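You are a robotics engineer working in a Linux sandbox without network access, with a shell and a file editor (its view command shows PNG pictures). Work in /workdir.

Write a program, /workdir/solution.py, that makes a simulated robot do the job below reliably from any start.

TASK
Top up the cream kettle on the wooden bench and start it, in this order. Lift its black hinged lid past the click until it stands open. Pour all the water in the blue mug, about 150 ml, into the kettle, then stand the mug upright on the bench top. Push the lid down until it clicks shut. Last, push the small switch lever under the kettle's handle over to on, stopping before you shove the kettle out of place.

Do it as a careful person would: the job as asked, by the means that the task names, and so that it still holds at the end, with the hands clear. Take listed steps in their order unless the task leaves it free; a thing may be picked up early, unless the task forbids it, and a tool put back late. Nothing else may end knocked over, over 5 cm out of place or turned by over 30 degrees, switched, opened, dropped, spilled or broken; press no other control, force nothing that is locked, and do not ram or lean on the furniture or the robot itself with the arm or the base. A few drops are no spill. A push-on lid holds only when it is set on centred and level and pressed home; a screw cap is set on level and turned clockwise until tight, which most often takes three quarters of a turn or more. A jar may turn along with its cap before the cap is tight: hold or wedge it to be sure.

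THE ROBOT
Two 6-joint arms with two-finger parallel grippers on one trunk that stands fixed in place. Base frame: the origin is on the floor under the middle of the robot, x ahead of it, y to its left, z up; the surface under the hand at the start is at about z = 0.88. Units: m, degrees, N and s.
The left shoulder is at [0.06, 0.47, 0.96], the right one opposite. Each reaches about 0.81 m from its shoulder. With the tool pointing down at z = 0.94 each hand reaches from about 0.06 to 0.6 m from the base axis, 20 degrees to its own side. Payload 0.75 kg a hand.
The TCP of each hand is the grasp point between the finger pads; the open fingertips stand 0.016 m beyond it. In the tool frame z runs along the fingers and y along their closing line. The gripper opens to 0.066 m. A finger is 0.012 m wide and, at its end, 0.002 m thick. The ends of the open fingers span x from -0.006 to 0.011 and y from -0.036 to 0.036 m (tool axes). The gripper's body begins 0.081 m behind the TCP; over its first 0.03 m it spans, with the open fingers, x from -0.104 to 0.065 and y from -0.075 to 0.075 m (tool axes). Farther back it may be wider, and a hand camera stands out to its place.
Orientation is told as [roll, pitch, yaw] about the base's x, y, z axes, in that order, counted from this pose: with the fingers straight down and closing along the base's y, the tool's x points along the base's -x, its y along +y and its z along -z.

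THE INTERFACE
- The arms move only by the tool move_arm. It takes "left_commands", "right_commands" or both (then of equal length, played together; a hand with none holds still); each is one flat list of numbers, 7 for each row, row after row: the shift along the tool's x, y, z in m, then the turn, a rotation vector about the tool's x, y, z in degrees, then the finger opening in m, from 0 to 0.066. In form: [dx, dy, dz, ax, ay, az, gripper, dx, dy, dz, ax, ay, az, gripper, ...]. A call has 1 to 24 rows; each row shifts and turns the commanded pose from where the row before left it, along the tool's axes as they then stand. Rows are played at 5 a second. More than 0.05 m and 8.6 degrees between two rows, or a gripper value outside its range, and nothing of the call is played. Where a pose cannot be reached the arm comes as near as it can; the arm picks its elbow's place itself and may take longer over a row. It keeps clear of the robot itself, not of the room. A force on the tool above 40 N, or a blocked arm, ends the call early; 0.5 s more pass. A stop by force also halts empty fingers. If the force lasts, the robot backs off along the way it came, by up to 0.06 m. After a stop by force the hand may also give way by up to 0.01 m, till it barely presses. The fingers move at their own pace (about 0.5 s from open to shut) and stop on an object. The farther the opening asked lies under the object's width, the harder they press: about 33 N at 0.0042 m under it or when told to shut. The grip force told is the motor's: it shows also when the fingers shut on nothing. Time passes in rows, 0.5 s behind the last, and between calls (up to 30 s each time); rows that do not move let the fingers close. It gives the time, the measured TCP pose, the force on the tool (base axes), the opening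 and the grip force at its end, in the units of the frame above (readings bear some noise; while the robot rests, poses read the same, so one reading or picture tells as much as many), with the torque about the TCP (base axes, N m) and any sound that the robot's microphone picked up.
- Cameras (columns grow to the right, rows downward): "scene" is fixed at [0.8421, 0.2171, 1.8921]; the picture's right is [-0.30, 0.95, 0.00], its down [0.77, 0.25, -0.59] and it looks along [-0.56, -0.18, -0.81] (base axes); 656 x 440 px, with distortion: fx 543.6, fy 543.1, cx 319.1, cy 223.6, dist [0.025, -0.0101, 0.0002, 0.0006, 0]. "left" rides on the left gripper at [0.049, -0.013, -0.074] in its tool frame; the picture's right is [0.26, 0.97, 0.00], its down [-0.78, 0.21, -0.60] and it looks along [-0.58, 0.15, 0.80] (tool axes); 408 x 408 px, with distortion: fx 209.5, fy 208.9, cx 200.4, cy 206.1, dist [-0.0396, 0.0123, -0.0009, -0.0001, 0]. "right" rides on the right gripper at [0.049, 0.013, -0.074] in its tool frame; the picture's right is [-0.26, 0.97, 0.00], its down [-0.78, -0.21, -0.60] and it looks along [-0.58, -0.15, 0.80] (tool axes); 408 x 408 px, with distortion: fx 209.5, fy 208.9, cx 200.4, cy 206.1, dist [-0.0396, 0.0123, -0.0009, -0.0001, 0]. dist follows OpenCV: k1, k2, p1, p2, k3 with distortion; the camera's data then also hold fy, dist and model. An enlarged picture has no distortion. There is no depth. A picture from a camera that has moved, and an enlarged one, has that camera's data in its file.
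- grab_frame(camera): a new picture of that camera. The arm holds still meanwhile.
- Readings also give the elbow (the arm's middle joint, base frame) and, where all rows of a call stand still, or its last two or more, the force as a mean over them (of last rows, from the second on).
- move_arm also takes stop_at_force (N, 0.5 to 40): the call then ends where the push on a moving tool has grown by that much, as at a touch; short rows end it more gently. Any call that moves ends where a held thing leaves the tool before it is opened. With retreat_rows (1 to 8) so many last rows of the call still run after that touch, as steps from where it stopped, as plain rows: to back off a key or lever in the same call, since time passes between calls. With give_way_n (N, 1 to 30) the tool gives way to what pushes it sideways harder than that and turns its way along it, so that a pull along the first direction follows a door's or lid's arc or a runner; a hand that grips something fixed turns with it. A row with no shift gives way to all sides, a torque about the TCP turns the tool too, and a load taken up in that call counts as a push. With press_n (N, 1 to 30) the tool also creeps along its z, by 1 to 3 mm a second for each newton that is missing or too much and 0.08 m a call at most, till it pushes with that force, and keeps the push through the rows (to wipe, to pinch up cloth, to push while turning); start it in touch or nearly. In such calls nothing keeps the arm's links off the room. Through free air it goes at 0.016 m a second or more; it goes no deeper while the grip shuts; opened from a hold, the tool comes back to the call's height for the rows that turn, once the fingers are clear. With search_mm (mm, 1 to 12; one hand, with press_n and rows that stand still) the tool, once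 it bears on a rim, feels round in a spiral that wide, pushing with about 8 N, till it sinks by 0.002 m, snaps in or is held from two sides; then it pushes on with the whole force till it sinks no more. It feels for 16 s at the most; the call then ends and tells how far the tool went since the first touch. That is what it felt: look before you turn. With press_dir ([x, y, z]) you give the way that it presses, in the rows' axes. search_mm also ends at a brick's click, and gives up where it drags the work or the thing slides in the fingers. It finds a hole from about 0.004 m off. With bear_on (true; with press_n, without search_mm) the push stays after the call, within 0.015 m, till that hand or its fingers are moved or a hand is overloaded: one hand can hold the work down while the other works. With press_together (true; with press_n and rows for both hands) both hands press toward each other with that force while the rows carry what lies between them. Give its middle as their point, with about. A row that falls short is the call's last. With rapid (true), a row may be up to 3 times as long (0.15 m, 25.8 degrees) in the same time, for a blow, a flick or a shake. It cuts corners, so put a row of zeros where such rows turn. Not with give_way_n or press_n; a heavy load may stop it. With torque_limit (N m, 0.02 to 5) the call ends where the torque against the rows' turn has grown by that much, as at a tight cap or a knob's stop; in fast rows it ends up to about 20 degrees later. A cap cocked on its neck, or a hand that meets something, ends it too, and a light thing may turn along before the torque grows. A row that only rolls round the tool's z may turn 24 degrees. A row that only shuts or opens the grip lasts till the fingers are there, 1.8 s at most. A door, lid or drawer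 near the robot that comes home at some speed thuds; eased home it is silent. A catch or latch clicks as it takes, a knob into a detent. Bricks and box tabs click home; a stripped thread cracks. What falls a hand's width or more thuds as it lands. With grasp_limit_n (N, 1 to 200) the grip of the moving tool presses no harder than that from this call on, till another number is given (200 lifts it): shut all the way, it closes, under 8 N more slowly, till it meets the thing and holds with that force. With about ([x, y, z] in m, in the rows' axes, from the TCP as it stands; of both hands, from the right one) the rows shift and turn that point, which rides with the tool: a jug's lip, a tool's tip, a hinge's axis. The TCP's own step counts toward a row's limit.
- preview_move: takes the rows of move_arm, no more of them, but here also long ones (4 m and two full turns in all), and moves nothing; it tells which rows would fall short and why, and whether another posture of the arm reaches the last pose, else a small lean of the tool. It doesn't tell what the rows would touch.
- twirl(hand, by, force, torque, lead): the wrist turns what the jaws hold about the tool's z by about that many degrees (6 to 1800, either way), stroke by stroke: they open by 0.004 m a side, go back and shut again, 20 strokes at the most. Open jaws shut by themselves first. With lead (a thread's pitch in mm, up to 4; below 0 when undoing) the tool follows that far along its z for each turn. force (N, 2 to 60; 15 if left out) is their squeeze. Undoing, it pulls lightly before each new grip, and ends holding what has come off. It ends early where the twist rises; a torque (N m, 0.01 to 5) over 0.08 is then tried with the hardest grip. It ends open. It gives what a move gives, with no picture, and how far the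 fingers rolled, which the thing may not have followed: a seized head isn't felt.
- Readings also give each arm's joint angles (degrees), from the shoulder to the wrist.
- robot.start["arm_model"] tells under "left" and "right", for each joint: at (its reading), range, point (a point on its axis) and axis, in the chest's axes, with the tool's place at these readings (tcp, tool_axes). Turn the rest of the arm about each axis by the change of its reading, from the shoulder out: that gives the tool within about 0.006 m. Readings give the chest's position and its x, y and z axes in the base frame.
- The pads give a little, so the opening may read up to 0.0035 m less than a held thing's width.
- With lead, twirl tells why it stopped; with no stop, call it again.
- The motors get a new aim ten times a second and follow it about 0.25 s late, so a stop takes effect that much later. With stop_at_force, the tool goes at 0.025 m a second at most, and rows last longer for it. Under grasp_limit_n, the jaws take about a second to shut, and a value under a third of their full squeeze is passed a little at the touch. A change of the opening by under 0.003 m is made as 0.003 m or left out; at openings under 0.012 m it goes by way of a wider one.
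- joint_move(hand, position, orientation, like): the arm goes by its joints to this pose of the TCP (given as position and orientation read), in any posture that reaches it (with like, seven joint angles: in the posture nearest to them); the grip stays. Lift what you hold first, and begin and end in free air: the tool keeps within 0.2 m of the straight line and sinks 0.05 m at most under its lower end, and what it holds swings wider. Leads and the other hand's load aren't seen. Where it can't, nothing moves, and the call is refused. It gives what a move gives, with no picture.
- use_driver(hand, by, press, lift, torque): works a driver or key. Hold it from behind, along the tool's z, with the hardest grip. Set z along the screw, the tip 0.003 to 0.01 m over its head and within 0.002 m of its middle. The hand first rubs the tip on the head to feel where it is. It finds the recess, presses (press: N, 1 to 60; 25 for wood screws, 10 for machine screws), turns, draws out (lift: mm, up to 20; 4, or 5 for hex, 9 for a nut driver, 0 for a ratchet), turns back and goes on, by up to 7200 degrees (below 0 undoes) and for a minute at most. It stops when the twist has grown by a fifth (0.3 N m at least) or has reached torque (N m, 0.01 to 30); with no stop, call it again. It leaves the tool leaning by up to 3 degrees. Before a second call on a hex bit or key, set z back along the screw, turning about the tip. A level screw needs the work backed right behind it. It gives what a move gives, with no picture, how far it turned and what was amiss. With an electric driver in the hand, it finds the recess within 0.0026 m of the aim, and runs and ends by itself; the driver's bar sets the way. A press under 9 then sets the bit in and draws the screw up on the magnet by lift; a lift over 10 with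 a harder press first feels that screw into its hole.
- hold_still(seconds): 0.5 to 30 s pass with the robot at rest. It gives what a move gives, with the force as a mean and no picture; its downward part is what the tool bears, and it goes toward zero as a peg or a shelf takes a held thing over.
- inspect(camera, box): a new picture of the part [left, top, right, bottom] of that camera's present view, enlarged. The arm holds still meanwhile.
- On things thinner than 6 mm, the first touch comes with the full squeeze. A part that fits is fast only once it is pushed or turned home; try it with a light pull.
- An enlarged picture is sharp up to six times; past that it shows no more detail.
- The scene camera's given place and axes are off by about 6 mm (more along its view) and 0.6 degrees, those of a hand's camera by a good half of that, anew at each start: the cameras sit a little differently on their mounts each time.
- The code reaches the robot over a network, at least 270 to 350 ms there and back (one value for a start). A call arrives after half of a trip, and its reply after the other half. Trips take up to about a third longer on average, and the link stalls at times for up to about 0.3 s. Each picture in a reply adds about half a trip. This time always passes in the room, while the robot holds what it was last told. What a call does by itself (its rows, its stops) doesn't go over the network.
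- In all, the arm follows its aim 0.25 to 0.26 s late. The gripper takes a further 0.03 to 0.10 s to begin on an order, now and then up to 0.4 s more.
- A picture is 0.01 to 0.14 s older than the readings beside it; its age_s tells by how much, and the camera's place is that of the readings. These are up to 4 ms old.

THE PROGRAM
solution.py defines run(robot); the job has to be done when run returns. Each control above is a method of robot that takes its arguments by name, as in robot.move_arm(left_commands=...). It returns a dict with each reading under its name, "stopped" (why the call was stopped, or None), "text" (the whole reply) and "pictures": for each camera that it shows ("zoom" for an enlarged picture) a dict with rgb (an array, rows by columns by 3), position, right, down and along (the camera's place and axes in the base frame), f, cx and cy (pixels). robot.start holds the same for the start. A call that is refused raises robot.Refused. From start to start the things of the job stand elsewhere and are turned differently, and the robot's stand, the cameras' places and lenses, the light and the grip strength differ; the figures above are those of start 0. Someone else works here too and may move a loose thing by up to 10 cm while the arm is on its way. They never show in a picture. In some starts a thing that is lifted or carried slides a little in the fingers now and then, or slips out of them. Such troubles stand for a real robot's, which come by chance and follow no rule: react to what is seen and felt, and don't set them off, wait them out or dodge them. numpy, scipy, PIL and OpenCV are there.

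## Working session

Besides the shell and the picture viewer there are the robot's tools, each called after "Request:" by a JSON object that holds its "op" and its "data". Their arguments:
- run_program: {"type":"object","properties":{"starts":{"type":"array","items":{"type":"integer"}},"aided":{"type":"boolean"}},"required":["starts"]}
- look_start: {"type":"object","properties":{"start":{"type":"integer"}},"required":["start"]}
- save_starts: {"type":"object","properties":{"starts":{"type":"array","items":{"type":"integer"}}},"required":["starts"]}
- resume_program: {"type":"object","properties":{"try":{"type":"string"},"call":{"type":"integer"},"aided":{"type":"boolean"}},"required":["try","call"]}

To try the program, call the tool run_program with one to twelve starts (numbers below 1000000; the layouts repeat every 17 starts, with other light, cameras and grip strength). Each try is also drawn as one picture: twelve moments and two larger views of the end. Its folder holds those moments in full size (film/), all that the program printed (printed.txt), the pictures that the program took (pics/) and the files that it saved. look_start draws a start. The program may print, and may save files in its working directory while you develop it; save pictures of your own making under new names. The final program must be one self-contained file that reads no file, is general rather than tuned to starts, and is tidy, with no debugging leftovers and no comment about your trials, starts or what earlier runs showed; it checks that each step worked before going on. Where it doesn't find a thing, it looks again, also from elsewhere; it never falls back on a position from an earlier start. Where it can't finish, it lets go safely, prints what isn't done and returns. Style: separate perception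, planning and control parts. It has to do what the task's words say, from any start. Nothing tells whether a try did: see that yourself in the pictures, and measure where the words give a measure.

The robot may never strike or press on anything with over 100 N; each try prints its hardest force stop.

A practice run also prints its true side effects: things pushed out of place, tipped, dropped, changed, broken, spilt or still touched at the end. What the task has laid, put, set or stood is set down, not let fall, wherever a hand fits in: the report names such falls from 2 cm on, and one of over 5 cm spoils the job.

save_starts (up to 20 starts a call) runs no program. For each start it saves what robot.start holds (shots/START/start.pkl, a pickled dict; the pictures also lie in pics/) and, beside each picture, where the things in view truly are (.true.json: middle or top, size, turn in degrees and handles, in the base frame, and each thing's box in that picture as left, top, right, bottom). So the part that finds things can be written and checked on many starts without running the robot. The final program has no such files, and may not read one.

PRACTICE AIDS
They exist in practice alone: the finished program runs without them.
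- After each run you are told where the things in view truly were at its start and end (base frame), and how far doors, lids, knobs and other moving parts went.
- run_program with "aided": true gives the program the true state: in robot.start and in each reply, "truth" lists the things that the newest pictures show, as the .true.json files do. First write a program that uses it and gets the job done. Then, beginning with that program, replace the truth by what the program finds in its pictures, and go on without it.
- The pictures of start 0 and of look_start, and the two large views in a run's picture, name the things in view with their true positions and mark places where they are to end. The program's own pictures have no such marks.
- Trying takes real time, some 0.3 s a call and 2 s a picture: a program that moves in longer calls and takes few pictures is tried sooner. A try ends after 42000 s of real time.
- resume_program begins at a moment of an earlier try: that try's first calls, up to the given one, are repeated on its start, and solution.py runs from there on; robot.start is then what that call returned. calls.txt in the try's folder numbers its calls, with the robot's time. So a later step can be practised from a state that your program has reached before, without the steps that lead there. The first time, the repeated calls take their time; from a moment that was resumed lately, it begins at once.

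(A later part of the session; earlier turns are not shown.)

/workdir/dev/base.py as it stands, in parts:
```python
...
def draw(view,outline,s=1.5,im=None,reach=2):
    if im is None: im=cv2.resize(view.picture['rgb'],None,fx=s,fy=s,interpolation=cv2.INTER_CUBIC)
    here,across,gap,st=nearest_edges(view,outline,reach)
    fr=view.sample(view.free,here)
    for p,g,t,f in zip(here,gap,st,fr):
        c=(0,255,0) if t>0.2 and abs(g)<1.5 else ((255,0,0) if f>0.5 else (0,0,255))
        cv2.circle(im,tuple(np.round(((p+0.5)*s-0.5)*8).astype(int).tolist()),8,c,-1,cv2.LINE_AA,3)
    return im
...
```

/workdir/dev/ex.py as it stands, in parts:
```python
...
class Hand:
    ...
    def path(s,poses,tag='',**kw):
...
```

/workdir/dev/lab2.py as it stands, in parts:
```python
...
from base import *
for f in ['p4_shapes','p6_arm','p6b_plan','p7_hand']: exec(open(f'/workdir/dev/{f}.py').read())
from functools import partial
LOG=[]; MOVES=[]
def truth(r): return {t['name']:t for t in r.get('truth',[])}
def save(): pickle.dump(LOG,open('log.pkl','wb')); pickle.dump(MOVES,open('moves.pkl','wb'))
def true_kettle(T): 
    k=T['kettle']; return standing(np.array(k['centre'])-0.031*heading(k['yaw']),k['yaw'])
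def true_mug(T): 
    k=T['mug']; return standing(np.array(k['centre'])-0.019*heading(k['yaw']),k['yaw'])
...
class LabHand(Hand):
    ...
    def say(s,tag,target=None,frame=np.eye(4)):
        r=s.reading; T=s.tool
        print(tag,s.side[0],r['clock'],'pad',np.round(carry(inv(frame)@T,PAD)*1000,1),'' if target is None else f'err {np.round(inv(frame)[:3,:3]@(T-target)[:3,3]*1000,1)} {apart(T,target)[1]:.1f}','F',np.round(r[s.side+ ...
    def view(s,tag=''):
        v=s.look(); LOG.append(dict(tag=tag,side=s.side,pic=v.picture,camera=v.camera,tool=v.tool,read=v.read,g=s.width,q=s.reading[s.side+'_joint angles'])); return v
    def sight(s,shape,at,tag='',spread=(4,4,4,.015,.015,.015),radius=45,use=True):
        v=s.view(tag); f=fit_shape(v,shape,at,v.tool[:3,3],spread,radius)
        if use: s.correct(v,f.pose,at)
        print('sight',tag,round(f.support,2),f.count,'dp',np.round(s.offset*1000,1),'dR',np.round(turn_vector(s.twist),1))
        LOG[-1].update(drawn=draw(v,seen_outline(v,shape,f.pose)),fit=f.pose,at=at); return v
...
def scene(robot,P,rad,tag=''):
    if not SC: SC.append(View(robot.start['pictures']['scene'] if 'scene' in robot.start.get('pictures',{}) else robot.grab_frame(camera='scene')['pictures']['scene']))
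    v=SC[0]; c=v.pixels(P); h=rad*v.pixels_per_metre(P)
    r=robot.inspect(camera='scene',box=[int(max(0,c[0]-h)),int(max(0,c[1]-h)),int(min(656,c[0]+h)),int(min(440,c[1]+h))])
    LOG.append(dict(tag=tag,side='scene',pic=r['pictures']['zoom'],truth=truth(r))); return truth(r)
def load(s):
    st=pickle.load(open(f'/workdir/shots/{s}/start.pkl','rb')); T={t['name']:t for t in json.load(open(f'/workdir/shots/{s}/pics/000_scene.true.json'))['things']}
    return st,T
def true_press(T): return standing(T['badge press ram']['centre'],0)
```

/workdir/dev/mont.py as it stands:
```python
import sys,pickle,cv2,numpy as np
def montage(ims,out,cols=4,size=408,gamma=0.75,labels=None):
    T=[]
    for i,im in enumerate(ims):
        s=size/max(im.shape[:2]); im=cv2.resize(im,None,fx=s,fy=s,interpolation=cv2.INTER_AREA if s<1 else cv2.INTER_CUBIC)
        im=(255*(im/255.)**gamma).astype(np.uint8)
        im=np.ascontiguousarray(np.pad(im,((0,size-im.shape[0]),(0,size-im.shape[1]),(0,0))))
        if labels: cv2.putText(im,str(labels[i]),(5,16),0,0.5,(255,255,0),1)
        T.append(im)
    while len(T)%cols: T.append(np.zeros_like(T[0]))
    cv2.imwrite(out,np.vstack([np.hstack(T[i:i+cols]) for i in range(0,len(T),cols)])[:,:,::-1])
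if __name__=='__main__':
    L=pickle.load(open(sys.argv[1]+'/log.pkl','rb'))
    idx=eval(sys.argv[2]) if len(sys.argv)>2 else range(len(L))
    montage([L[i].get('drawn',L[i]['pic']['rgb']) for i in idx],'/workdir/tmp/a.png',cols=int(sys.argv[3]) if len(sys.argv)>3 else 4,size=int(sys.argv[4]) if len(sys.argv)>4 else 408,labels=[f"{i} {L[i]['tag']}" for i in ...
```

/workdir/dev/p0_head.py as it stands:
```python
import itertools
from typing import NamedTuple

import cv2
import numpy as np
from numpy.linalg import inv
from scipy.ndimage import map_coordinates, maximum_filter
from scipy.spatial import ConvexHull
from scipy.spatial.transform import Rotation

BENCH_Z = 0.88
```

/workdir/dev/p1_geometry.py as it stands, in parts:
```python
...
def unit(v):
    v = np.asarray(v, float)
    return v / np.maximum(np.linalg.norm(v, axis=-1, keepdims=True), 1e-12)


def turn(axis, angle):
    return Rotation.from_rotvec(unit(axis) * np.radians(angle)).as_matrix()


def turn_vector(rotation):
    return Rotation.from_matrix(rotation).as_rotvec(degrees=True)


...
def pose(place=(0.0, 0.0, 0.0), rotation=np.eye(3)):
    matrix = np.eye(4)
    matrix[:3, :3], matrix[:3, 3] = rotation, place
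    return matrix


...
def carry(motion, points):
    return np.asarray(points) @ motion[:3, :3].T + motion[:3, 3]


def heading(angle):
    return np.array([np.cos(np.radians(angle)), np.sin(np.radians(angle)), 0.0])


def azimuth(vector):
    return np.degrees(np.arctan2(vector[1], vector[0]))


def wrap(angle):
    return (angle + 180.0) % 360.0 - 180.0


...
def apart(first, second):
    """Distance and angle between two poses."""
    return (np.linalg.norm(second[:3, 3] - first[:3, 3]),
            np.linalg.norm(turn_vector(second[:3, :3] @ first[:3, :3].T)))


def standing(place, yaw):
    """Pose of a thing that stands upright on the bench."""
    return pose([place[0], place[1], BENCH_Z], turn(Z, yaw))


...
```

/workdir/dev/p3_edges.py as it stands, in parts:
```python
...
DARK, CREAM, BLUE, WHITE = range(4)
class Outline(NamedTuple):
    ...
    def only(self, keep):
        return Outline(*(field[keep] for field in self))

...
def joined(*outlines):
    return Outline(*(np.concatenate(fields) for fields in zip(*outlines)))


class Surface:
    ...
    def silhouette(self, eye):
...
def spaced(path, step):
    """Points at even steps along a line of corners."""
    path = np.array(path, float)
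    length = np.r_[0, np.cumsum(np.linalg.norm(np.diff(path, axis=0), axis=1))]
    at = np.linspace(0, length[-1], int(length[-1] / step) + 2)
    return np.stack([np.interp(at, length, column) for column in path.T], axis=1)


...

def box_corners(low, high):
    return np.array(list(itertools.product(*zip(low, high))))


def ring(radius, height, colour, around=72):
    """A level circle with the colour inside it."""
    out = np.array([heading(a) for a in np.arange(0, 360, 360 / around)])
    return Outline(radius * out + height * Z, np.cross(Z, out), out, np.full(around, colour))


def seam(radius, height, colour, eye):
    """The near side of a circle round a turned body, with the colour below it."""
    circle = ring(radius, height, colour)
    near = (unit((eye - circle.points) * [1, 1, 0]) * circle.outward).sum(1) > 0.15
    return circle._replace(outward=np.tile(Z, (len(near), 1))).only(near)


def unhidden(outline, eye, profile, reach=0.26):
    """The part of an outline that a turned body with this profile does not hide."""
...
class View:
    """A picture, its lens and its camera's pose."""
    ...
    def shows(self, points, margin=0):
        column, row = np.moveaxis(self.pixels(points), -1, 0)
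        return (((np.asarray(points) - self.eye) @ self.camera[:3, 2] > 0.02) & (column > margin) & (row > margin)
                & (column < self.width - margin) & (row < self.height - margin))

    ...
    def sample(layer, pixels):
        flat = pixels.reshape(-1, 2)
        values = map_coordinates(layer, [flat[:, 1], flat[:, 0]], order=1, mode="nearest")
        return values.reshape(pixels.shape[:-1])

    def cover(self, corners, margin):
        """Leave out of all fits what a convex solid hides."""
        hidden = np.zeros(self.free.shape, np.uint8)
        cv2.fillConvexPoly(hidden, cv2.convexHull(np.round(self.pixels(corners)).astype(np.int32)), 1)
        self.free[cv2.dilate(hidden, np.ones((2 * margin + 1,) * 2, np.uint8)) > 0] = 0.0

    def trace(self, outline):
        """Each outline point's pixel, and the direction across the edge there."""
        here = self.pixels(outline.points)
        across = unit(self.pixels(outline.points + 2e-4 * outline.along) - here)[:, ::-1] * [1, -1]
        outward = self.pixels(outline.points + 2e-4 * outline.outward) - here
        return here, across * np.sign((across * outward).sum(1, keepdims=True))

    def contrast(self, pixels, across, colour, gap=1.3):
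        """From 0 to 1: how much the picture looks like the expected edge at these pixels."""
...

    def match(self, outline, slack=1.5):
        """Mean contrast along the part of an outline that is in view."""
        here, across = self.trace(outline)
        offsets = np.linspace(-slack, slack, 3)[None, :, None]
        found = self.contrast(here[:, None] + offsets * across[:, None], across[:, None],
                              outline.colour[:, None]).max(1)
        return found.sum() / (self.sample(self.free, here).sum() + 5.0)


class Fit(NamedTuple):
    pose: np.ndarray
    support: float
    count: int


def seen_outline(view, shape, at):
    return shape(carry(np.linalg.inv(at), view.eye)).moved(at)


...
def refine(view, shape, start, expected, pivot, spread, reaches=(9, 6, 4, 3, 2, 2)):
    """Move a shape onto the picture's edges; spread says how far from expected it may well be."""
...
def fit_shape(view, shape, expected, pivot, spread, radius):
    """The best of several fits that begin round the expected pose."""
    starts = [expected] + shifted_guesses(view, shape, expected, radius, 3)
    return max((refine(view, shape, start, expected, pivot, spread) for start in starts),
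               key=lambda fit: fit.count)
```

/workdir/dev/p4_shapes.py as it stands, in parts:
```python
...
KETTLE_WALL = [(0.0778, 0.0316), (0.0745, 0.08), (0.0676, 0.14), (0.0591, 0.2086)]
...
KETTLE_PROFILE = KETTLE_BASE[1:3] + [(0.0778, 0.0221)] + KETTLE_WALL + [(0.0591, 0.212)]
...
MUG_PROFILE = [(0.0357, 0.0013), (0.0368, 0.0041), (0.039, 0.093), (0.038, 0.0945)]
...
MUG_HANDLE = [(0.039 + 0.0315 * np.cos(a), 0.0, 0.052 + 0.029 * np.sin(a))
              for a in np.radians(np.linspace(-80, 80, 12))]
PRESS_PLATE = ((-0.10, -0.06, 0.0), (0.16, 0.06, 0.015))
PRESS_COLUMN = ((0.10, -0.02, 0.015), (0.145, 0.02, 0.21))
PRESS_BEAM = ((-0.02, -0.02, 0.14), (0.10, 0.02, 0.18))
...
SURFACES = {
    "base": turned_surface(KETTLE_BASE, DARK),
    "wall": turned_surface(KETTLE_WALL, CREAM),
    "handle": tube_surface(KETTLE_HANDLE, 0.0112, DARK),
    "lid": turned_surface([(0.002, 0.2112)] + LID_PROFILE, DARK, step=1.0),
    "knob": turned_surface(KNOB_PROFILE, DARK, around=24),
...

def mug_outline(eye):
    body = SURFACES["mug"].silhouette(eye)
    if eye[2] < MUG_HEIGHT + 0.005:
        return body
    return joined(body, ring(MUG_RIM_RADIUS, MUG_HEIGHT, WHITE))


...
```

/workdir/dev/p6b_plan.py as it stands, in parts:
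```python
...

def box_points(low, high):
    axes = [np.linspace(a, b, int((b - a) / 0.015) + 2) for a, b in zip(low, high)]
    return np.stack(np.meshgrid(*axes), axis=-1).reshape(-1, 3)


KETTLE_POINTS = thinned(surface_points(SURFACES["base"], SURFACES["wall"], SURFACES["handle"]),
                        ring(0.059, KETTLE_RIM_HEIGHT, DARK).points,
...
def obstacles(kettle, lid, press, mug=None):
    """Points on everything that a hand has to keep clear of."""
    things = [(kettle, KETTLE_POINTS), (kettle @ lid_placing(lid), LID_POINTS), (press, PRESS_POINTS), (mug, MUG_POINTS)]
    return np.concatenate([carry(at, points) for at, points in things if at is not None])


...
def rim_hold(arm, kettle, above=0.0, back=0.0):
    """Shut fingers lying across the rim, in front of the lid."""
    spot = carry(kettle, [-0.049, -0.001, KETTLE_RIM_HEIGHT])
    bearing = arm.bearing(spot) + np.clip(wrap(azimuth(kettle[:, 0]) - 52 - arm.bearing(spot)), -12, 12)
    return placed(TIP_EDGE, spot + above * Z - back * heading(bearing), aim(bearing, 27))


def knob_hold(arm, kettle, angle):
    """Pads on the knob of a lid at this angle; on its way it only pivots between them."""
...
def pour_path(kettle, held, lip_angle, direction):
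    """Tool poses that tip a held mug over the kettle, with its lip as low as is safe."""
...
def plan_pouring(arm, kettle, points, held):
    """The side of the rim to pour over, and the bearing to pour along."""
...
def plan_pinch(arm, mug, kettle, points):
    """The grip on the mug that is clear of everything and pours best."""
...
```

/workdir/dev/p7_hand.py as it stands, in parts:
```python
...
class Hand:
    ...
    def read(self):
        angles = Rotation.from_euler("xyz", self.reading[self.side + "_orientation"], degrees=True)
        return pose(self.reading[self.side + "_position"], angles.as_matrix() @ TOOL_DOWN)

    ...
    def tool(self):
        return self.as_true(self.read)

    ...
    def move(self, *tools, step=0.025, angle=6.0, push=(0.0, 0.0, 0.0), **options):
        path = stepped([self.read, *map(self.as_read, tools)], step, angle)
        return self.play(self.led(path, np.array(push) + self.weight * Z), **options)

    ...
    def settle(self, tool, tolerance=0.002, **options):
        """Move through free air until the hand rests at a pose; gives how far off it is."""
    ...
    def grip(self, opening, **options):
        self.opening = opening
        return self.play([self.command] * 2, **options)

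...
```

```bash
cd /workdir; cat > solution.py <<'E'
import sys; sys.path.insert(0,'/workdir/dev')
from lab2 import *
def run(robot):
    try: go(robot)
    finally: save()
def state(robot,K,tag,P=None):
    T=scene(robot,carry(K,[0,0,0.24]) if P is None else P,0.2,tag); k=T.get('mug',{}); print('  truth',tag,{a:b for a,b in k.items() if a not in('name','box','size','handles')},T.get('kettle lid',{}).get('now')); return T
def go(robot):
    T=truth(robot.start); K=true_kettle(T); M=true_mug(T); P=true_press(T)
    R=LabHand(robot,'right'); L=LabHand(robot,'left')
    RR=pose([0.26,-0.33,1.19],aim(30,55)); LR=pose([0.26,0.25,1.19],aim(-45,45))
    R.move(RR); L.move(LR)
    for back,up in ((0.08,0.06),(0.025,0.02)):
        R.settle(rim_hold(R.arm,K,up,back)); R.sight(kettle_outline,K,'r')
    R.opening=0.0; R.settle(rim_hold(R.arm,K,0.006)); G=rim_hold(R.arm,K,-0.006); R.move(G,step=0.004); R.move(G,push=-8*Z); R.say('press',G,K)
    G=knob_hold(L.arm,K,0)
    for back,up in ((0.09,0.045),(0.025,0.008)):
        L.settle(pose(up*Z)@G@pose(-back*Z)); L.sight(kettle_outline,K,'l')
    L.opening=0.04; L.settle(G); L.grip(0.0); G=L.tool; up=K[:3,:3]@unit([0.25,0,1])
    for F in np.arange(1,14,1.5):
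        s=L.move(pose(0.003*up)@G,push=F*up); L.say(f'lift {F}',G,K)
        if apart(L.tool,G)[0]>0.008: break
    L.move(*[knob_hold(L.arm,K,a) for a in range(20,81,10)],step=0.008,angle=3)
    L.grip(0.045); L.move(knob_hold(L.arm,K,80)@pose(-0.06*Z),LR)
    R.move(rim_hold(R.arm,K,0.02),rim_hold(R.arm,K,0.06,0.08)); R.opening=WIDE
    pts=obstacles(K,82,P); o=plan_pinch(R.arm,M,K,pts); G=o[4]; print(o[:4],o[5:])
    b=heading(azimuth(G[:3,2]))
    for back,up in ((0.05,0.11),(0.0,0.045)):
        R.settle(pose(up*Z-back*b)@G); R.sight(mug_outline,M,'m')
    R.opening=0.03; R.settle(pose(0.03*Z)@G); R.settle(G,step=0.01); R.say('at',G); R.grip(0.0); R.say('pinch',G)
    held=inv(R.tool)@M
    def inhand(tag):
        v=R.view(tag); f=fit_shape(v,mug_outline,v.tool@held,v.tool[:3,3],(5,5,5,.003,.003,.003),12); LOG[-1]['drawn']=draw(v,seen_outline(v,mug_outline,f.pose))
        h=inv(v.tool)@f.pose; print('inhand',tag,round(f.support,2),f.count,'turn',turn_vector((inv(held)@h)[:3,:3]).round(1),'top',((carry(inv(held)@h,MUG_HEIGHT*Z)-MUG_HEIGHT*Z)*1000).round(1),'tilt',np.degrees(np.arccos(f.pose[2,2])).round(1),'g',R.width); return h
    inhand('pinched'); state(robot,K,'pinched',M[:3,3]+0.1*Z)
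    R.weight=4.0; U=pose(0.05*Z)@G; R.move(U,step=0.008); R.say('up',U); R.settle(U); R.say('up',U); print(R.trim)
    held=inhand('lifted'); state(robot,K,'lifted',M[:3,3]+0.1*Z)
    pl=plan_pouring(R.arm,K,pts,held); path=pour_path(K,held,pl.lip_angle,pl.direction); print(pl)
    H=pose(0.15*Z)@G; R.move(H,path[0],step=0.012,angle=3); R.settle(path[0]); inhand('p0'); R.sight(partial(kettle_outline,lid=82),K,'k',use=False)
    for i,p in enumerate(path[1:]):
        R.move(p,step=0.006,angle=2); R.say(f'pour {POUR_STAGES[i+1][0]}',p)
        if i in (1,3,5,6): inhand(f'p{i+1}'); state(robot,K,f'p{i+1}')
        if i in (3,4): R.weight-=0.7
    robot.hold_still(seconds=1.5)
    R.move(*path[::-1][1:],step=0.012,angle=5); held=inhand('back'); D=M@inv(held)
    R.move(pose(0.15*Z)@D,step=0.015); R.settle(pose(0.02*Z)@D); R.say('over',pose(0.02*Z)@D); held=inhand('over'); state(robot,K,'over',M[:3,3]+0.1*Z); D=M@inv(held)
    R.move(pose(-0.004*Z)@D,step=0.004); R.say('down',D); R.weight=0; R.move(pose(-0.004*Z)@D); R.say('down',D); state(robot,K,'down',M[:3,3]+0.1*Z)
    R.grip(0.03); R.move(pose(0.05*Z)@D,step=0.01); R.opening=WIDE; R.move(pose(0.12*Z-0.05*b)@D); R.sight(mug_outline,M,'end',use=False)
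E
```

```text
(no output)
```

Request:
{"op": "run_program", "data": {"starts": [0], "aided": true}}

```text
start 0: the program ran to its end; ended at 120 s after 82 calls; force stops 0; side effects: none; picture: runs/013_start0/film.png
truly, at the start (base frame, m): kettle lid middle [0.449, -0.105, 1.095], turned to -0.0 degrees (shut 0.0, open 82.0); mug middle [0.369, -0.327, 0.927], turned -95.0 degrees; kettle middle [0.45, -0.077, 0.994], turned 90.0 degrees; merchandise bench top [0.615, -0.4, 0.88], turned -90.0 degrees; kettle switch middle [0.547, -0.053, 0.918], turned to -0.0 degrees (shut 0.0, open 14.0); heat press heat knob middle [0.4, 0.427, 0.932], turned to 0.0 degrees (shut 0.0, open 270.0); badge press ram middle [0.565, -0.35, 1.027], slid to -0.0 (shut 0.0, open 0.078); heat press lid middle [0.579, 0.65, 1.217], turned to 55.0 degrees (shut -1.0, open 55.0); badge press lever middle [0.621, -0.35, 1.255], turned to -0.0 degrees (shut 0.0, open 60.0); badge blank middle [0.35, -0.688, 0.882], turned -90.0 degrees; badge blank middle [0.44, -0.688, 0.882], turned -90.0 degrees
truly, at the end (base frame, m): kettle lid middle [0.452, -0.058, 1.152], turned to 81.9 degrees (shut 0.0, open 82.0); mug middle [0.366, -0.325, 0.927], turned -100.0 degrees; kettle middle [0.451, -0.08, 0.994], turned 87.0 degrees; merchandise bench top [0.615, -0.4, 0.88], turned -90.0 degrees; kettle switch middle [0.549, -0.061, 0.918], turned to 0.0 degrees (shut 0.0, open 14.0); badge press ram middle [0.565, -0.35, 1.027], slid to -0.0 (shut 0.0, open 0.078); badge press lever middle [0.621, -0.35, 1.255], turned to -0.0 degrees (shut 0.0, open 60.0); heat press power switch middle [0.406, 0.377, 0.934], turned to -12.0 degrees (shut -12.0, open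 12.0); kettle base middle [0.45, -0.108, 0.891], turned 90.0 degrees; badge blank middle [0.35, -0.688, 0.882], turned -90.0 degrees; badge blank middle [0.44, -0.688, 0.882], turned -90.0 degrees; badge blank middle [0.53, -0.688, 0.882], turned -90.0 degrees
truly, parts that move: kettle lid turns from 0 (shut) to 82 (open) degrees: -0 at the start, -0 to 82 on the way, 81.9 at the end; kettle switch turns from 0 (shut) to 14 (open) degrees: -0 at the start, -0 to -0 on the way, 0 at the end; heat press heat knob turns from 0 (shut) to 270 (open) degrees: 0 at the start, 0 to 0 on the way, 0 at the end; badge press ram slides from 0 (shut) to 78 (open) mm: -0 at the start, -0 to -0 on the way, -0 at the end; heat press lid turns from -1 (shut) to 55 (open) degrees: 55 at the start, 55 to 55 on the way, 55 at the end; badge press lever turns from 0 (shut) to 60 (open) degrees: -0 at the start, -0 to -0 on the way, -0 at the end; heat press power switch turns from -12 (shut) to 12 (open) degrees: -12 at the start, -12 to -12 on the way, -12 at the end
 [-0.1  0.2  0. ] tilt 9.7 g 0.0051
sight k 0.38 25 dp [8.7 0.3 9.1] dR [ 4.4 -1.7 -0.2]
pour 28 r 74.6 pad [ 549.2 -187.9 1152.2] err [-1.5  1.5 -3.1] 0.4 F [19 12  4] q [ 35  11  71 -15  53 -24] g 0.0051 33.0
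pour 42 r 77.4 pad [ 518.2 -164.1 1188.6] err [-1.8  2.1 -6.8] 0.6 F [11 10 -3] q [ 44   7  74 -35  54 -15] g 0.0051 32.8
inhand p2 0.83 51 turn [-1.7  0.1 -0.5] top [-0.6  0.5  1.1] tilt 39.7 g 0.0051
  truth p2 {'centre': [0.493, -0.186, 1.127], 'yaw': -124.0, 'tilt': 38, 'foot_top_z': [1.06, 1.193]} 81.9
pour 52 r 80.5 pad [ 513.4 -153.8 1188.8] err [-1.2  0.1 -4.5] 1.0 F [16 15  4] q [ 47   5  80 -44  46 -15] g 0.0051 33.1
pour 62 r 82.7 pad [ 505.5 -144.7 1188.7] err [-1.5 -1.9 -4. ] 1.1 F [13 15  2] q [ 48   3  88 -57  38 -10] g 0.0051 32.6
inhand p4 0.83 50 turn [-2.7  0.1 -0.5] top [-0.5  0.6  1.6] tilt 58.7 g 0.0051
  truth p4 {'centre': [0.499, -0.18, 1.126], 'yaw': -116.0, 'tilt': 56, 'foot_top_z': [1.062, 1.191]} 81.9
pour 74 r 85.8 pad [ 494.3 -134.8 1187.3] err [-0.5 -3.  -1.1] 1.1 F [12 14  3] q [ 50   0  97 -81  31   5] g 0.0051 32.7
pour 88 r 88.2 pad [ 475.9 -123.9 1186.4] err [-0.3 -0.8 -6.9] 1.3 F [13 14  0] q [  52    0  105 -109   33   24] g 0.0048 33.3
inhand p6 0.82 49 turn [-2.8  0.8 -0.6] top [-0.7  0.9  2. ] tilt 84.0 g 0.0048
  truth p6 {'centre': [0.496, -0.173, 1.132], 'yaw': -111.0, 'tilt': 80, 'foot_top_z': [1.079, 1.185]} 81.9
pour 105 r 92.0 pad [ 452.4 -116.8 1207.1] err [-0.3 -2.2 -4.5] 1.3 F [4 2 4] q [  55   -1  111 -132   44   33] g 0.0048 33.4
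inhand p7 0.84 54 turn [-2.9  0.9 -1.2] top [-1.3  1.1  1.9] tilt 100.9 g 0.0048
  truth p7 {'centre': [0.485, -0.172, 1.162], 'yaw': -113.0, 'tilt': 97, 'foot_top_z': [1.11, 1.214]} 81.9
inhand back 0.94 56 turn [-2.2  0.6 -0.3] top [-0.3  0.5  1.1] tilt 7.7 g 0.0048
over r 110.4 pad [ 406.4 -311.4  984.7] err [-0.2  1.4 -1.2] 0.2 F [  0   0 -13] q [  8  -6 119  41  56 -91] g 0.0048 33.3
inhand over 0.85 53 turn [ 0.5  0.5 -0.2] top [-0.3 -0.2 -0.4] tilt 0.8 g 0.0048
  truth over {'centre': [0.367, -0.324, 0.947], 'yaw': -99.0, 'tilt': 1, 'foot_top_z': [0.899, 0.995]} 81.9
down r 113.3 pad [ 406.1 -311.5  966.7] err [-0.6  1.5  0.8] 0.3 F [ 2 -2  8] q [  8  -4 121  41  54 -92] g 0.0048 33.3
down r 114.3 pad [ 406.5 -312.   966.2] err [-0.2  0.9  0.3] 0.6 F [ 2  0 11] q [  8  -4 121  42  54 -93] g 0.0048 33.2
  truth down {'centre': [0.366, -0.325, 0.928], 'yaw': -100.0, 'tilt': 1, 'foot_top_z': [0.88, 0.976]} 81.9
sight end 0.95 111 dp [8.7 0.3 9.1] dR [ 4.4 -1.7 -0.2]
```

```bash
cd /workdir; cat runs/013_start0/printed.txt | cut -c1-190 | sed -n '5,26p'; python3 dev/mont.py runs/013_start0 "[4,5,6,8,10,11,12,13,14,15,16,17,18,19,24]" 5 330
```

```text
sight l 0.71 80 dp [ 8.   6.1 -1.1] dR [-1.   3.2  1.3]
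lift 1.0 l 27.1 pad [-11.9   0.3 238.5] err [0.7 1.2 0.5] 1.0 F [-14  20 -14] q [58 33 54 -3 23 -1] g 0.0227 33.0
lift 2.5 l 28.2 pad [-11.8   0.3 238.4] err [0.8 1.2 0.4] 1.1 F [ 3 -7 -1] q [58 33 54 -2 23 -1] g 0.0227 32.6
lift 4.0 l 29.2 pad [-12.1   0.4 238.4] err [0.5 1.3 0.4] 0.9 F [-12  16 -15] q [58 33 54 -3 23 -1] g 0.0227 33.4
lift 5.5 l 30.3 pad [-11.8  -0.2 241.5] err [0.8 0.7 3.4] 0.7 F [-1  2 -7] q [58 33 54 -3 23  0] g 0.0227 33.5
lift 7.0 l 31.3 pad [ -7.6  -4.3 258.3] err [ 5.1 -3.2 20. ] 1.4 F [  0   2 -12] q [57 32 53 -3 22  0] g 0.0224 32.9
(np.float64(0.853783045784627), 0.180625, 45, 46) (np.float64(-77.50846910873906), np.float64(0.06091309068887709))
sight m 0.89 64 dp [10.8  3.2  8.4] dR [ 3.9 -0.9 -0.3]
sight m 0.81 74 dp [8.7 0.3 9.1] dR [ 4.4 -1.7 -0.2]
at r 54.0 pad [ 407.9 -309.9  965.3] err [0.7 0.4 0.5] 0.3 F [2 0 7] q [  7  -4 122  46  53 -92] g 0.0298 0.1
pinch r 55.5 pad [ 408.1 -310.1  965.2] err [0.9 0.1 0.4] 0.6 F [2 1 7] q [  7  -4 123  47  53 -92] g 0.0054 32.8
inhand pinched 0.77 45 turn [-2.3  2.8 -3.4] top [-3.9  1.9  1.2] tilt 3.6 g 0.0054
  truth pinched {'centre': [0.368, -0.321, 0.928], 'yaw': -103.0, 'tilt': 3, 'foot_top_z': [0.878, 0.979]} 81.9
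up r 58.6 pad [ 409.1 -309.5 1015.1] err [1.8 0.8 0.3] 1.0 F [  0   2 -15] q [  7  -8 116  42  60 -85] g 0.0051 32.8
up r 60.6 pad [ 408.7 -310.2 1015.4] err [1.5 0.1 0.6] 0.4 F [15  1 -6] q [  7  -8 116  42  60 -84] g 0.0051 32.9
[-0.1286  0.265   0.4896]
inhand lifted 0.89 56 turn [-1.1  3.3 -3.8] top [-4.3  1.4  0.4] tilt 3.1 g 0.0051
  truth lifted {'centre': [0.367, -0.32, 0.979], 'yaw': -102.0, 'tilt': 2, 'foot_top_z': [0.928, 1.029]} 81.9
Pouring(cost=np.float64(0.5110675683402977), lip_angle=np.float64(-95.66319410921649), direction=np.float64(142.8524145717015))
inhand p0 0.93 59 turn [-0.3 -0.5 -0.1] top [-0.1  0.2  0. ] tilt 9.7 g 0.0051
sight k 0.38 25 dp [8.7 0.3 9.1] dR [ 4.4 -1.7 -0.2]
pour 28 r 74.6 pad [ 549.2 -187.9 1152.2] err [-1.5  1.5 -3.1] 0.4 F [19 12  4] q [ 35  11  71 -15  53 -24] g 0.0051 33.0
```

View /workdir/tmp/a.png

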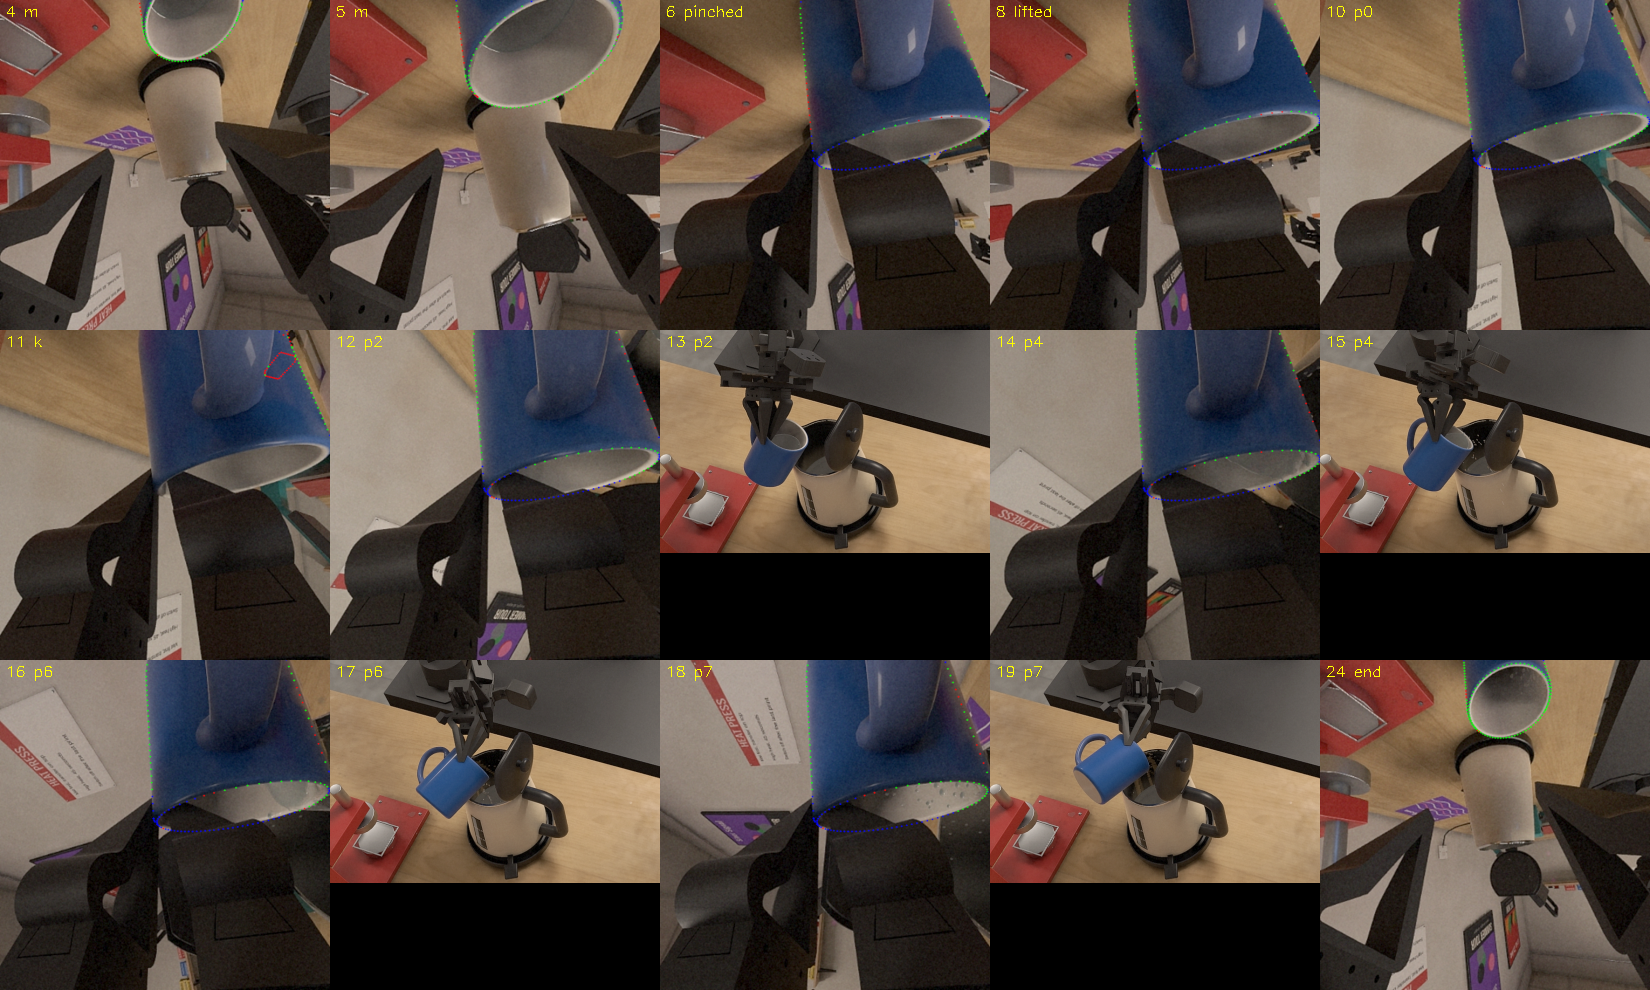

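```bash
cd /workdir/dev; python3 - <<'E'
s=open('p4_shapes.py').read()
s=s.replace('''def mug_outline(eye):''','''def kettle_body_outline(eye):
    """The edges that are the same however the kettle is turned."""
    parts = [SURFACES[name].silhouette(eye) for name in ("base", "wall", "lid")]
    seams = [seam(*KETTLE_WALL[0], DARK, eye), seam(*KETTLE_WALL[-1], CREAM, eye)]
    return unhidden(joined(*parts, *seams), eye, KETTLE_PROFILE)


def mug_outline(eye):''')
open('p4_shapes.py','w').write(s)
E
cat > p5_find.py <<'E'
# ---------------------------------------------------------------------------
# Perception: finding the things, and telling the state they are in.
# ---------------------------------------------------------------------------

WORK_AREA = np.array([[0.22, -0.55], [0.72, 0.35]])


def likely_places(view, shape, count):
    """Places on the bench where a round standing shape matches the picture best."""
    cell, fine = 0.1, 14
    steps = (np.arange(fine) + 0.5) * cell / fine - cell / 2
    shifts = np.stack([*np.meshgrid(steps, steps, indexing="ij"), np.zeros((fine, fine))], axis=-1)
    xs, ys = (np.arange(low + cell / 2, high, cell) for low, high in WORK_AREA.T)
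    score = np.zeros((len(xs), fine, len(ys), fine))
    for (i, x), (j, y) in itertools.product(enumerate(xs), enumerate(ys)):
        outline = seen_outline(view, shape, standing((x, y), 0))
        if view.shows(outline.points, margin=-40).any():
            outline = outline.only(slice(None, None, max(1, len(outline.points) // 90)))
            pixels = view.pixels(outline.points + shifts[:, :, None])
            score[i, :, j] = view.contrast(pixels, view.trace(outline)[1], outline.colour, gap=2.5).mean(2)
    score = score.reshape(len(xs) * fine, -1)
    peaks = sorted(np.argwhere(score == maximum_filter(score, size=7)), key=lambda peak: -score[tuple(peak)])
    return [WORK_AREA[0] + (peak + 0.5) * cell / fine for peak in peaks[:count]]


def best_angle(view, outline_at, angles):
    return max(angles, key=lambda angle: view.match(outline_at(angle)) if len(outline_at(angle).points) else 0.0)


def upright(at):
    return standing(at[:2, 3], azimuth(at[:, 0]))


def find_kettle(view, lid):
    """The kettle's pose, or None; the view's camera is set right by it."""
    shape, fits = partial(kettle_outline, lid=lid, switch=None), []
    spread = [0.7, 0.7, 6.0, 0.015, 0.015, 0.006]
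    for place in likely_places(view, kettle_body_outline, 3):
        rough = standing(place, 0)
        body = refine(view, kettle_body_outline, rough, rough, rough[:3, 3], spread).pose
        turned = [body @ pose(rotation=turn(Z, yaw)) for yaw in range(0, 360, 6)]
        at = max(turned, key=lambda at: view.agreement(seen_outline(view, shape, at), slack=3.0).sum())
        fits.append(refine(view, shape, at, upright(at), at[:3, 3], spread))
    fit = max(fits, key=lambda fit: fit.count)
    if fit.support < 0.35 or fit.count < 60:
        return None
    kettle = upright(fit.pose)
    view.camera = kettle @ inv(fit.pose) @ view.camera
    return kettle


def hide_kettle(view, kettle):
    view.cover(carry(kettle, np.concatenate([ring(*corner, DARK, 24).points for corner in KETTLE_WALL])), 1)


def find_mug(view, error):
    """The upright mug's pose but for its handle, or None; error is the camera's, in degrees."""
    spread = [error, error, 1.0, 0.015, 0.015, 0.006]
    places = [standing(place, 0) for place in likely_places(view, mug_outline, 3)]
    fit = max((refine(view, mug_outline, at, at, at[:3, 3], spread) for at in places), key=lambda fit: fit.count)
    return fit if fit.support > 0.55 and fit.count > 45 else None


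def handle_scores(view, mug):
    """For each whole degree: how well the blue beside the mug's body suits a handle turned so."""
    free = view.free.copy()
    view.cover(carry(mug, np.concatenate([ring(*corner, BLUE, 36).points for corner in MUG_PROFILE])), 1)
    bar = spaced(MUG_HANDLE, 0.003)
    bar = np.concatenate([bar + side * Y for side in (-0.003, 0.0, 0.003)])
    pixels = view.pixels(np.array([carry(mug @ pose(rotation=turn(Z, yaw)), bar) for yaw in range(360)]))
    blue = np.clip((view.sample(view.blue, pixels) + 0.04) / 0.08, -1, 1)
    scores = (blue * view.sample(view.free, pixels)).mean(1)
    view.free = free
    return gaussian_filter1d(scores, 3, mode="wrap")


def find_press(view):
    """The pose of the red badge press, or None."""
    red = np.clip((-view.green - 0.2) / 0.08, -0.4, 1) * view.free
    body = np.concatenate([box_points(*box) for box in (PRESS_PLATE, PRESS_COLUMN, PRESS_BEAM)])[::3]
    places = np.stack(np.meshgrid(np.arange(0.35, 0.8, 0.008), np.arange(-0.7, 0.1, 0.008), [BENCH_Z]), -1).reshape(-1, 3)
    scores = np.array([view.sample(red, view.pixels(body + place)).mean() for place in places])
    return standing(places[scores.argmax()], 0) if scores.max() > 0.1 else None
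E
python3 - <<'E'
s=open('/workdir/dev/p3_edges.py').read()
i=s.index('    def match(self'); j=s.index('class Fit')
s=s[:i]+'''    def agreement(self, outline, slack=1.5):
        """The contrast at each outline point, or up to slack pixels beside it."""
        here, across = self.trace(outline)
        offsets = np.linspace(-slack, slack, 3)[None, :, None]
        return self.contrast(here[:, None] + offsets * across[:, None], across[:, None],
                             outline.colour[:, None]).max(1)

    def match(self, outline):
        """Mean contrast along the part of an outline that is in view."""
        return self.agreement(outline).sum() / (self.sample(self.free, self.pixels(outline.points)).sum() + 5.0)


'''+s[j:]
s=s.replace('''def box_corners(low, high):
    return np.array(list(itertools.product(*zip(low, high))))
''','''def box_corners(low, high):
    return np.array(list(itertools.product(*zip(low, high))))


def box_points(low, high):
    axes = [np.linspace(a, b, int((b - a) / 0.015) + 2) for a, b in zip(low, high)]
    return np.stack(np.meshgrid(*axes), axis=-1).reshape(-1, 3)
''')
open('/workdir/dev/p3_edges.py','w').write(s)
s=open('/workdir/dev/p6b_plan.py').read()
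i=s.index('def box_points'); j=s.index('KETTLE_POINTS =')
s=s[:i]+s[j:]
open('/workdir/dev/p6b_plan.py','w').write(s)
s=open('/workdir/dev/p0_head.py').read()
s=s.replace("import map_coordinates, maximum_filter","import gaussian_filter1d, map_coordinates, maximum_filter").replace("import itertools\n","import itertools\nfrom functools import partial\n")
open('/workdir/dev/p0_head.py','w').write(s)
E
sed -i "s/for f in \['p4_shapes','p6_arm'/for f in ['p4_shapes','p5_find','p6_arm'/" lab2.py
cat > tfind.py <<'E'
from lab2 import *
np.set_printoptions(precision=1)
for s in eval(sys.argv[1]):
    st,T=load(s); K=true_kettle(T); M=true_mug(T); P=true_press(T); t=time.time()
    v=View(st['pictures']['scene']); k=find_kettle(v,0); t1=time.time()-t
    if k is None: print(s,'no kettle'); continue
    f=refine(v,kettle_outline,k,k,k[:3,3],[.1,.1,.1,.001,.001,.001],(2,))
    d=(k-K)[:3,3]; hide_kettle(v,k); p=find_press(v); t2=time.time()-t; m=find_mug(v,0.7)
    o=f'{s} k {d[:2]*1000} yaw {azimuth(k[:,0])-90:.1f} sup {f.support:.2f} {f.count} | press {None if p is None else ((p-P)[:2,3]-d[:2])*1000} | mug '
    if m: 
        h=handle_scores(v,m.pose); o+=f'{((m.pose-M)[:2,3]-d[:2])*1000} {m.support:.2f} {m.count} handle {wrap(h.argmax()+azimuth(m.pose[:,0])-T["mug"]["yaw"]):.0f} {h.max():.2f}'
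    print(o,'%.1f %.1f %.1f'%(t1,t2,time.time()-t))
E
python3 tfind.py "range(17)"
```

```text
0 k [-3.4 -8.8] yaw 0.5 sup 0.74 314 | press [ 4.4 -5.2] | mug [-2. -4.] 0.64 119 handle -2 0.38 1.1 1.4 1.7
1 k [1.1 6.9] yaw -0.2 sup 0.69 304 | press [  9.9 -12.9] | mug [2.6 2.2] 0.69 106 handle -4 0.30 1.0 1.4 1.6
2 k [-7.1 -8.2] yaw 0.2 sup 0.72 318 | press [  8.1 -11.8] | mug [-0.9 -5. ] 0.69 89 handle 168 0.00 1.0 1.3 1.6
3 k [-1.1 -2.3] yaw -0.2 sup 0.71 310 | press [ 10.1 -11.7] | mug [ 1.3 -2.2] 0.72 129 handle -1 0.76 1.0 1.4 1.7
4 k [ 3.6 -6.5] yaw 0.4 sup 0.71 309 | press [ 5.4 -9.5] | mug [0.1 0.7] 0.61 101 handle -30 0.00 1.0 1.4 1.7
5 k [ 8.3 13.3] yaw 0.6 sup 0.50 222 | press [-5.3  0.7] | mug [-2.1  2. ] 0.79 72 handle -2 0.14 1.0 1.4 1.8
6 k [-4.  -6.7] yaw -0.2 sup 0.71 312 | press [  7.  -13.3] | mug [ 2.5 -3.3] 0.66 73 handle -1 0.62 1.0 1.4 1.7
7 k [18.   9.8] yaw 0.8 sup 0.74 330 | press [-1.  -1.8] | mug [6.1 7.3] 0.66 116 handle -6 0.00 1.1 1.5 1.8
8 k [  2.1 -13.1] yaw 1.2 sup 0.67 284 | press [-9.1 -6.9] | mug [ 1.6 -0.3] 0.66 128 handle 3 0.05 1.2 1.5 1.8
9 k [-7.4 -3.4] yaw -0.5 sup 0.70 309 | press [ 8.4 -8.6] | mug [-0.4 -4.1] 0.84 151 handle 172 0.00 1.1 1.5 1.8
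10 k [-11.7  -9.5] yaw -0.4 sup 0.73 324 | press [ 12.7 -20.5] | mug [-3.  -5.1] 0.74 130 handle 1 0.24 1.1 1.4 1.7
11 k [8.5 6.4] yaw 0.5 sup 0.77 339 | press [ 2.5 -8.4] | mug [ 3.7 -3.5] 0.74 130 handle 153 0.00 1.0 1.4 1.7
12 k [ -4.2 -12.7] yaw -0.7 sup 0.73 321 | press [  3.2 -13.3] | mug [0.5 1.3] 0.71 101 handle 1 0.05 1.0 1.4 1.6
13 k [-8.9 11.1] yaw -0.3 sup 0.76 334 | press [ 1.9 -7.1] | mug [0.2 4.3] 0.71 79 handle -1 0.11 1.0 1.3 1.7
14 k [ 1.8 -4. ] yaw 0.2 sup 0.61 270 | press [ 15.2 -16. ] | mug [-0.3 -3.5] 0.82 92 handle 168 0.00 1.0 1.3 1.7
15 k [ 3.6 -8.9] yaw 0.4 sup 0.72 314 | press [ 5.4 -5.1] | mug [0.7 0.4] 0.60 83 handle -2 0.00 1.0 1.4 1.6
16 k [ 5.2 -6.8] yaw -0.1 sup 0.74 329 | press [ 11.8 -13.2] | mug [ 0.6 -1.3] 0.83 122 handle 12 0.00 1.0 1.4 1.7
```

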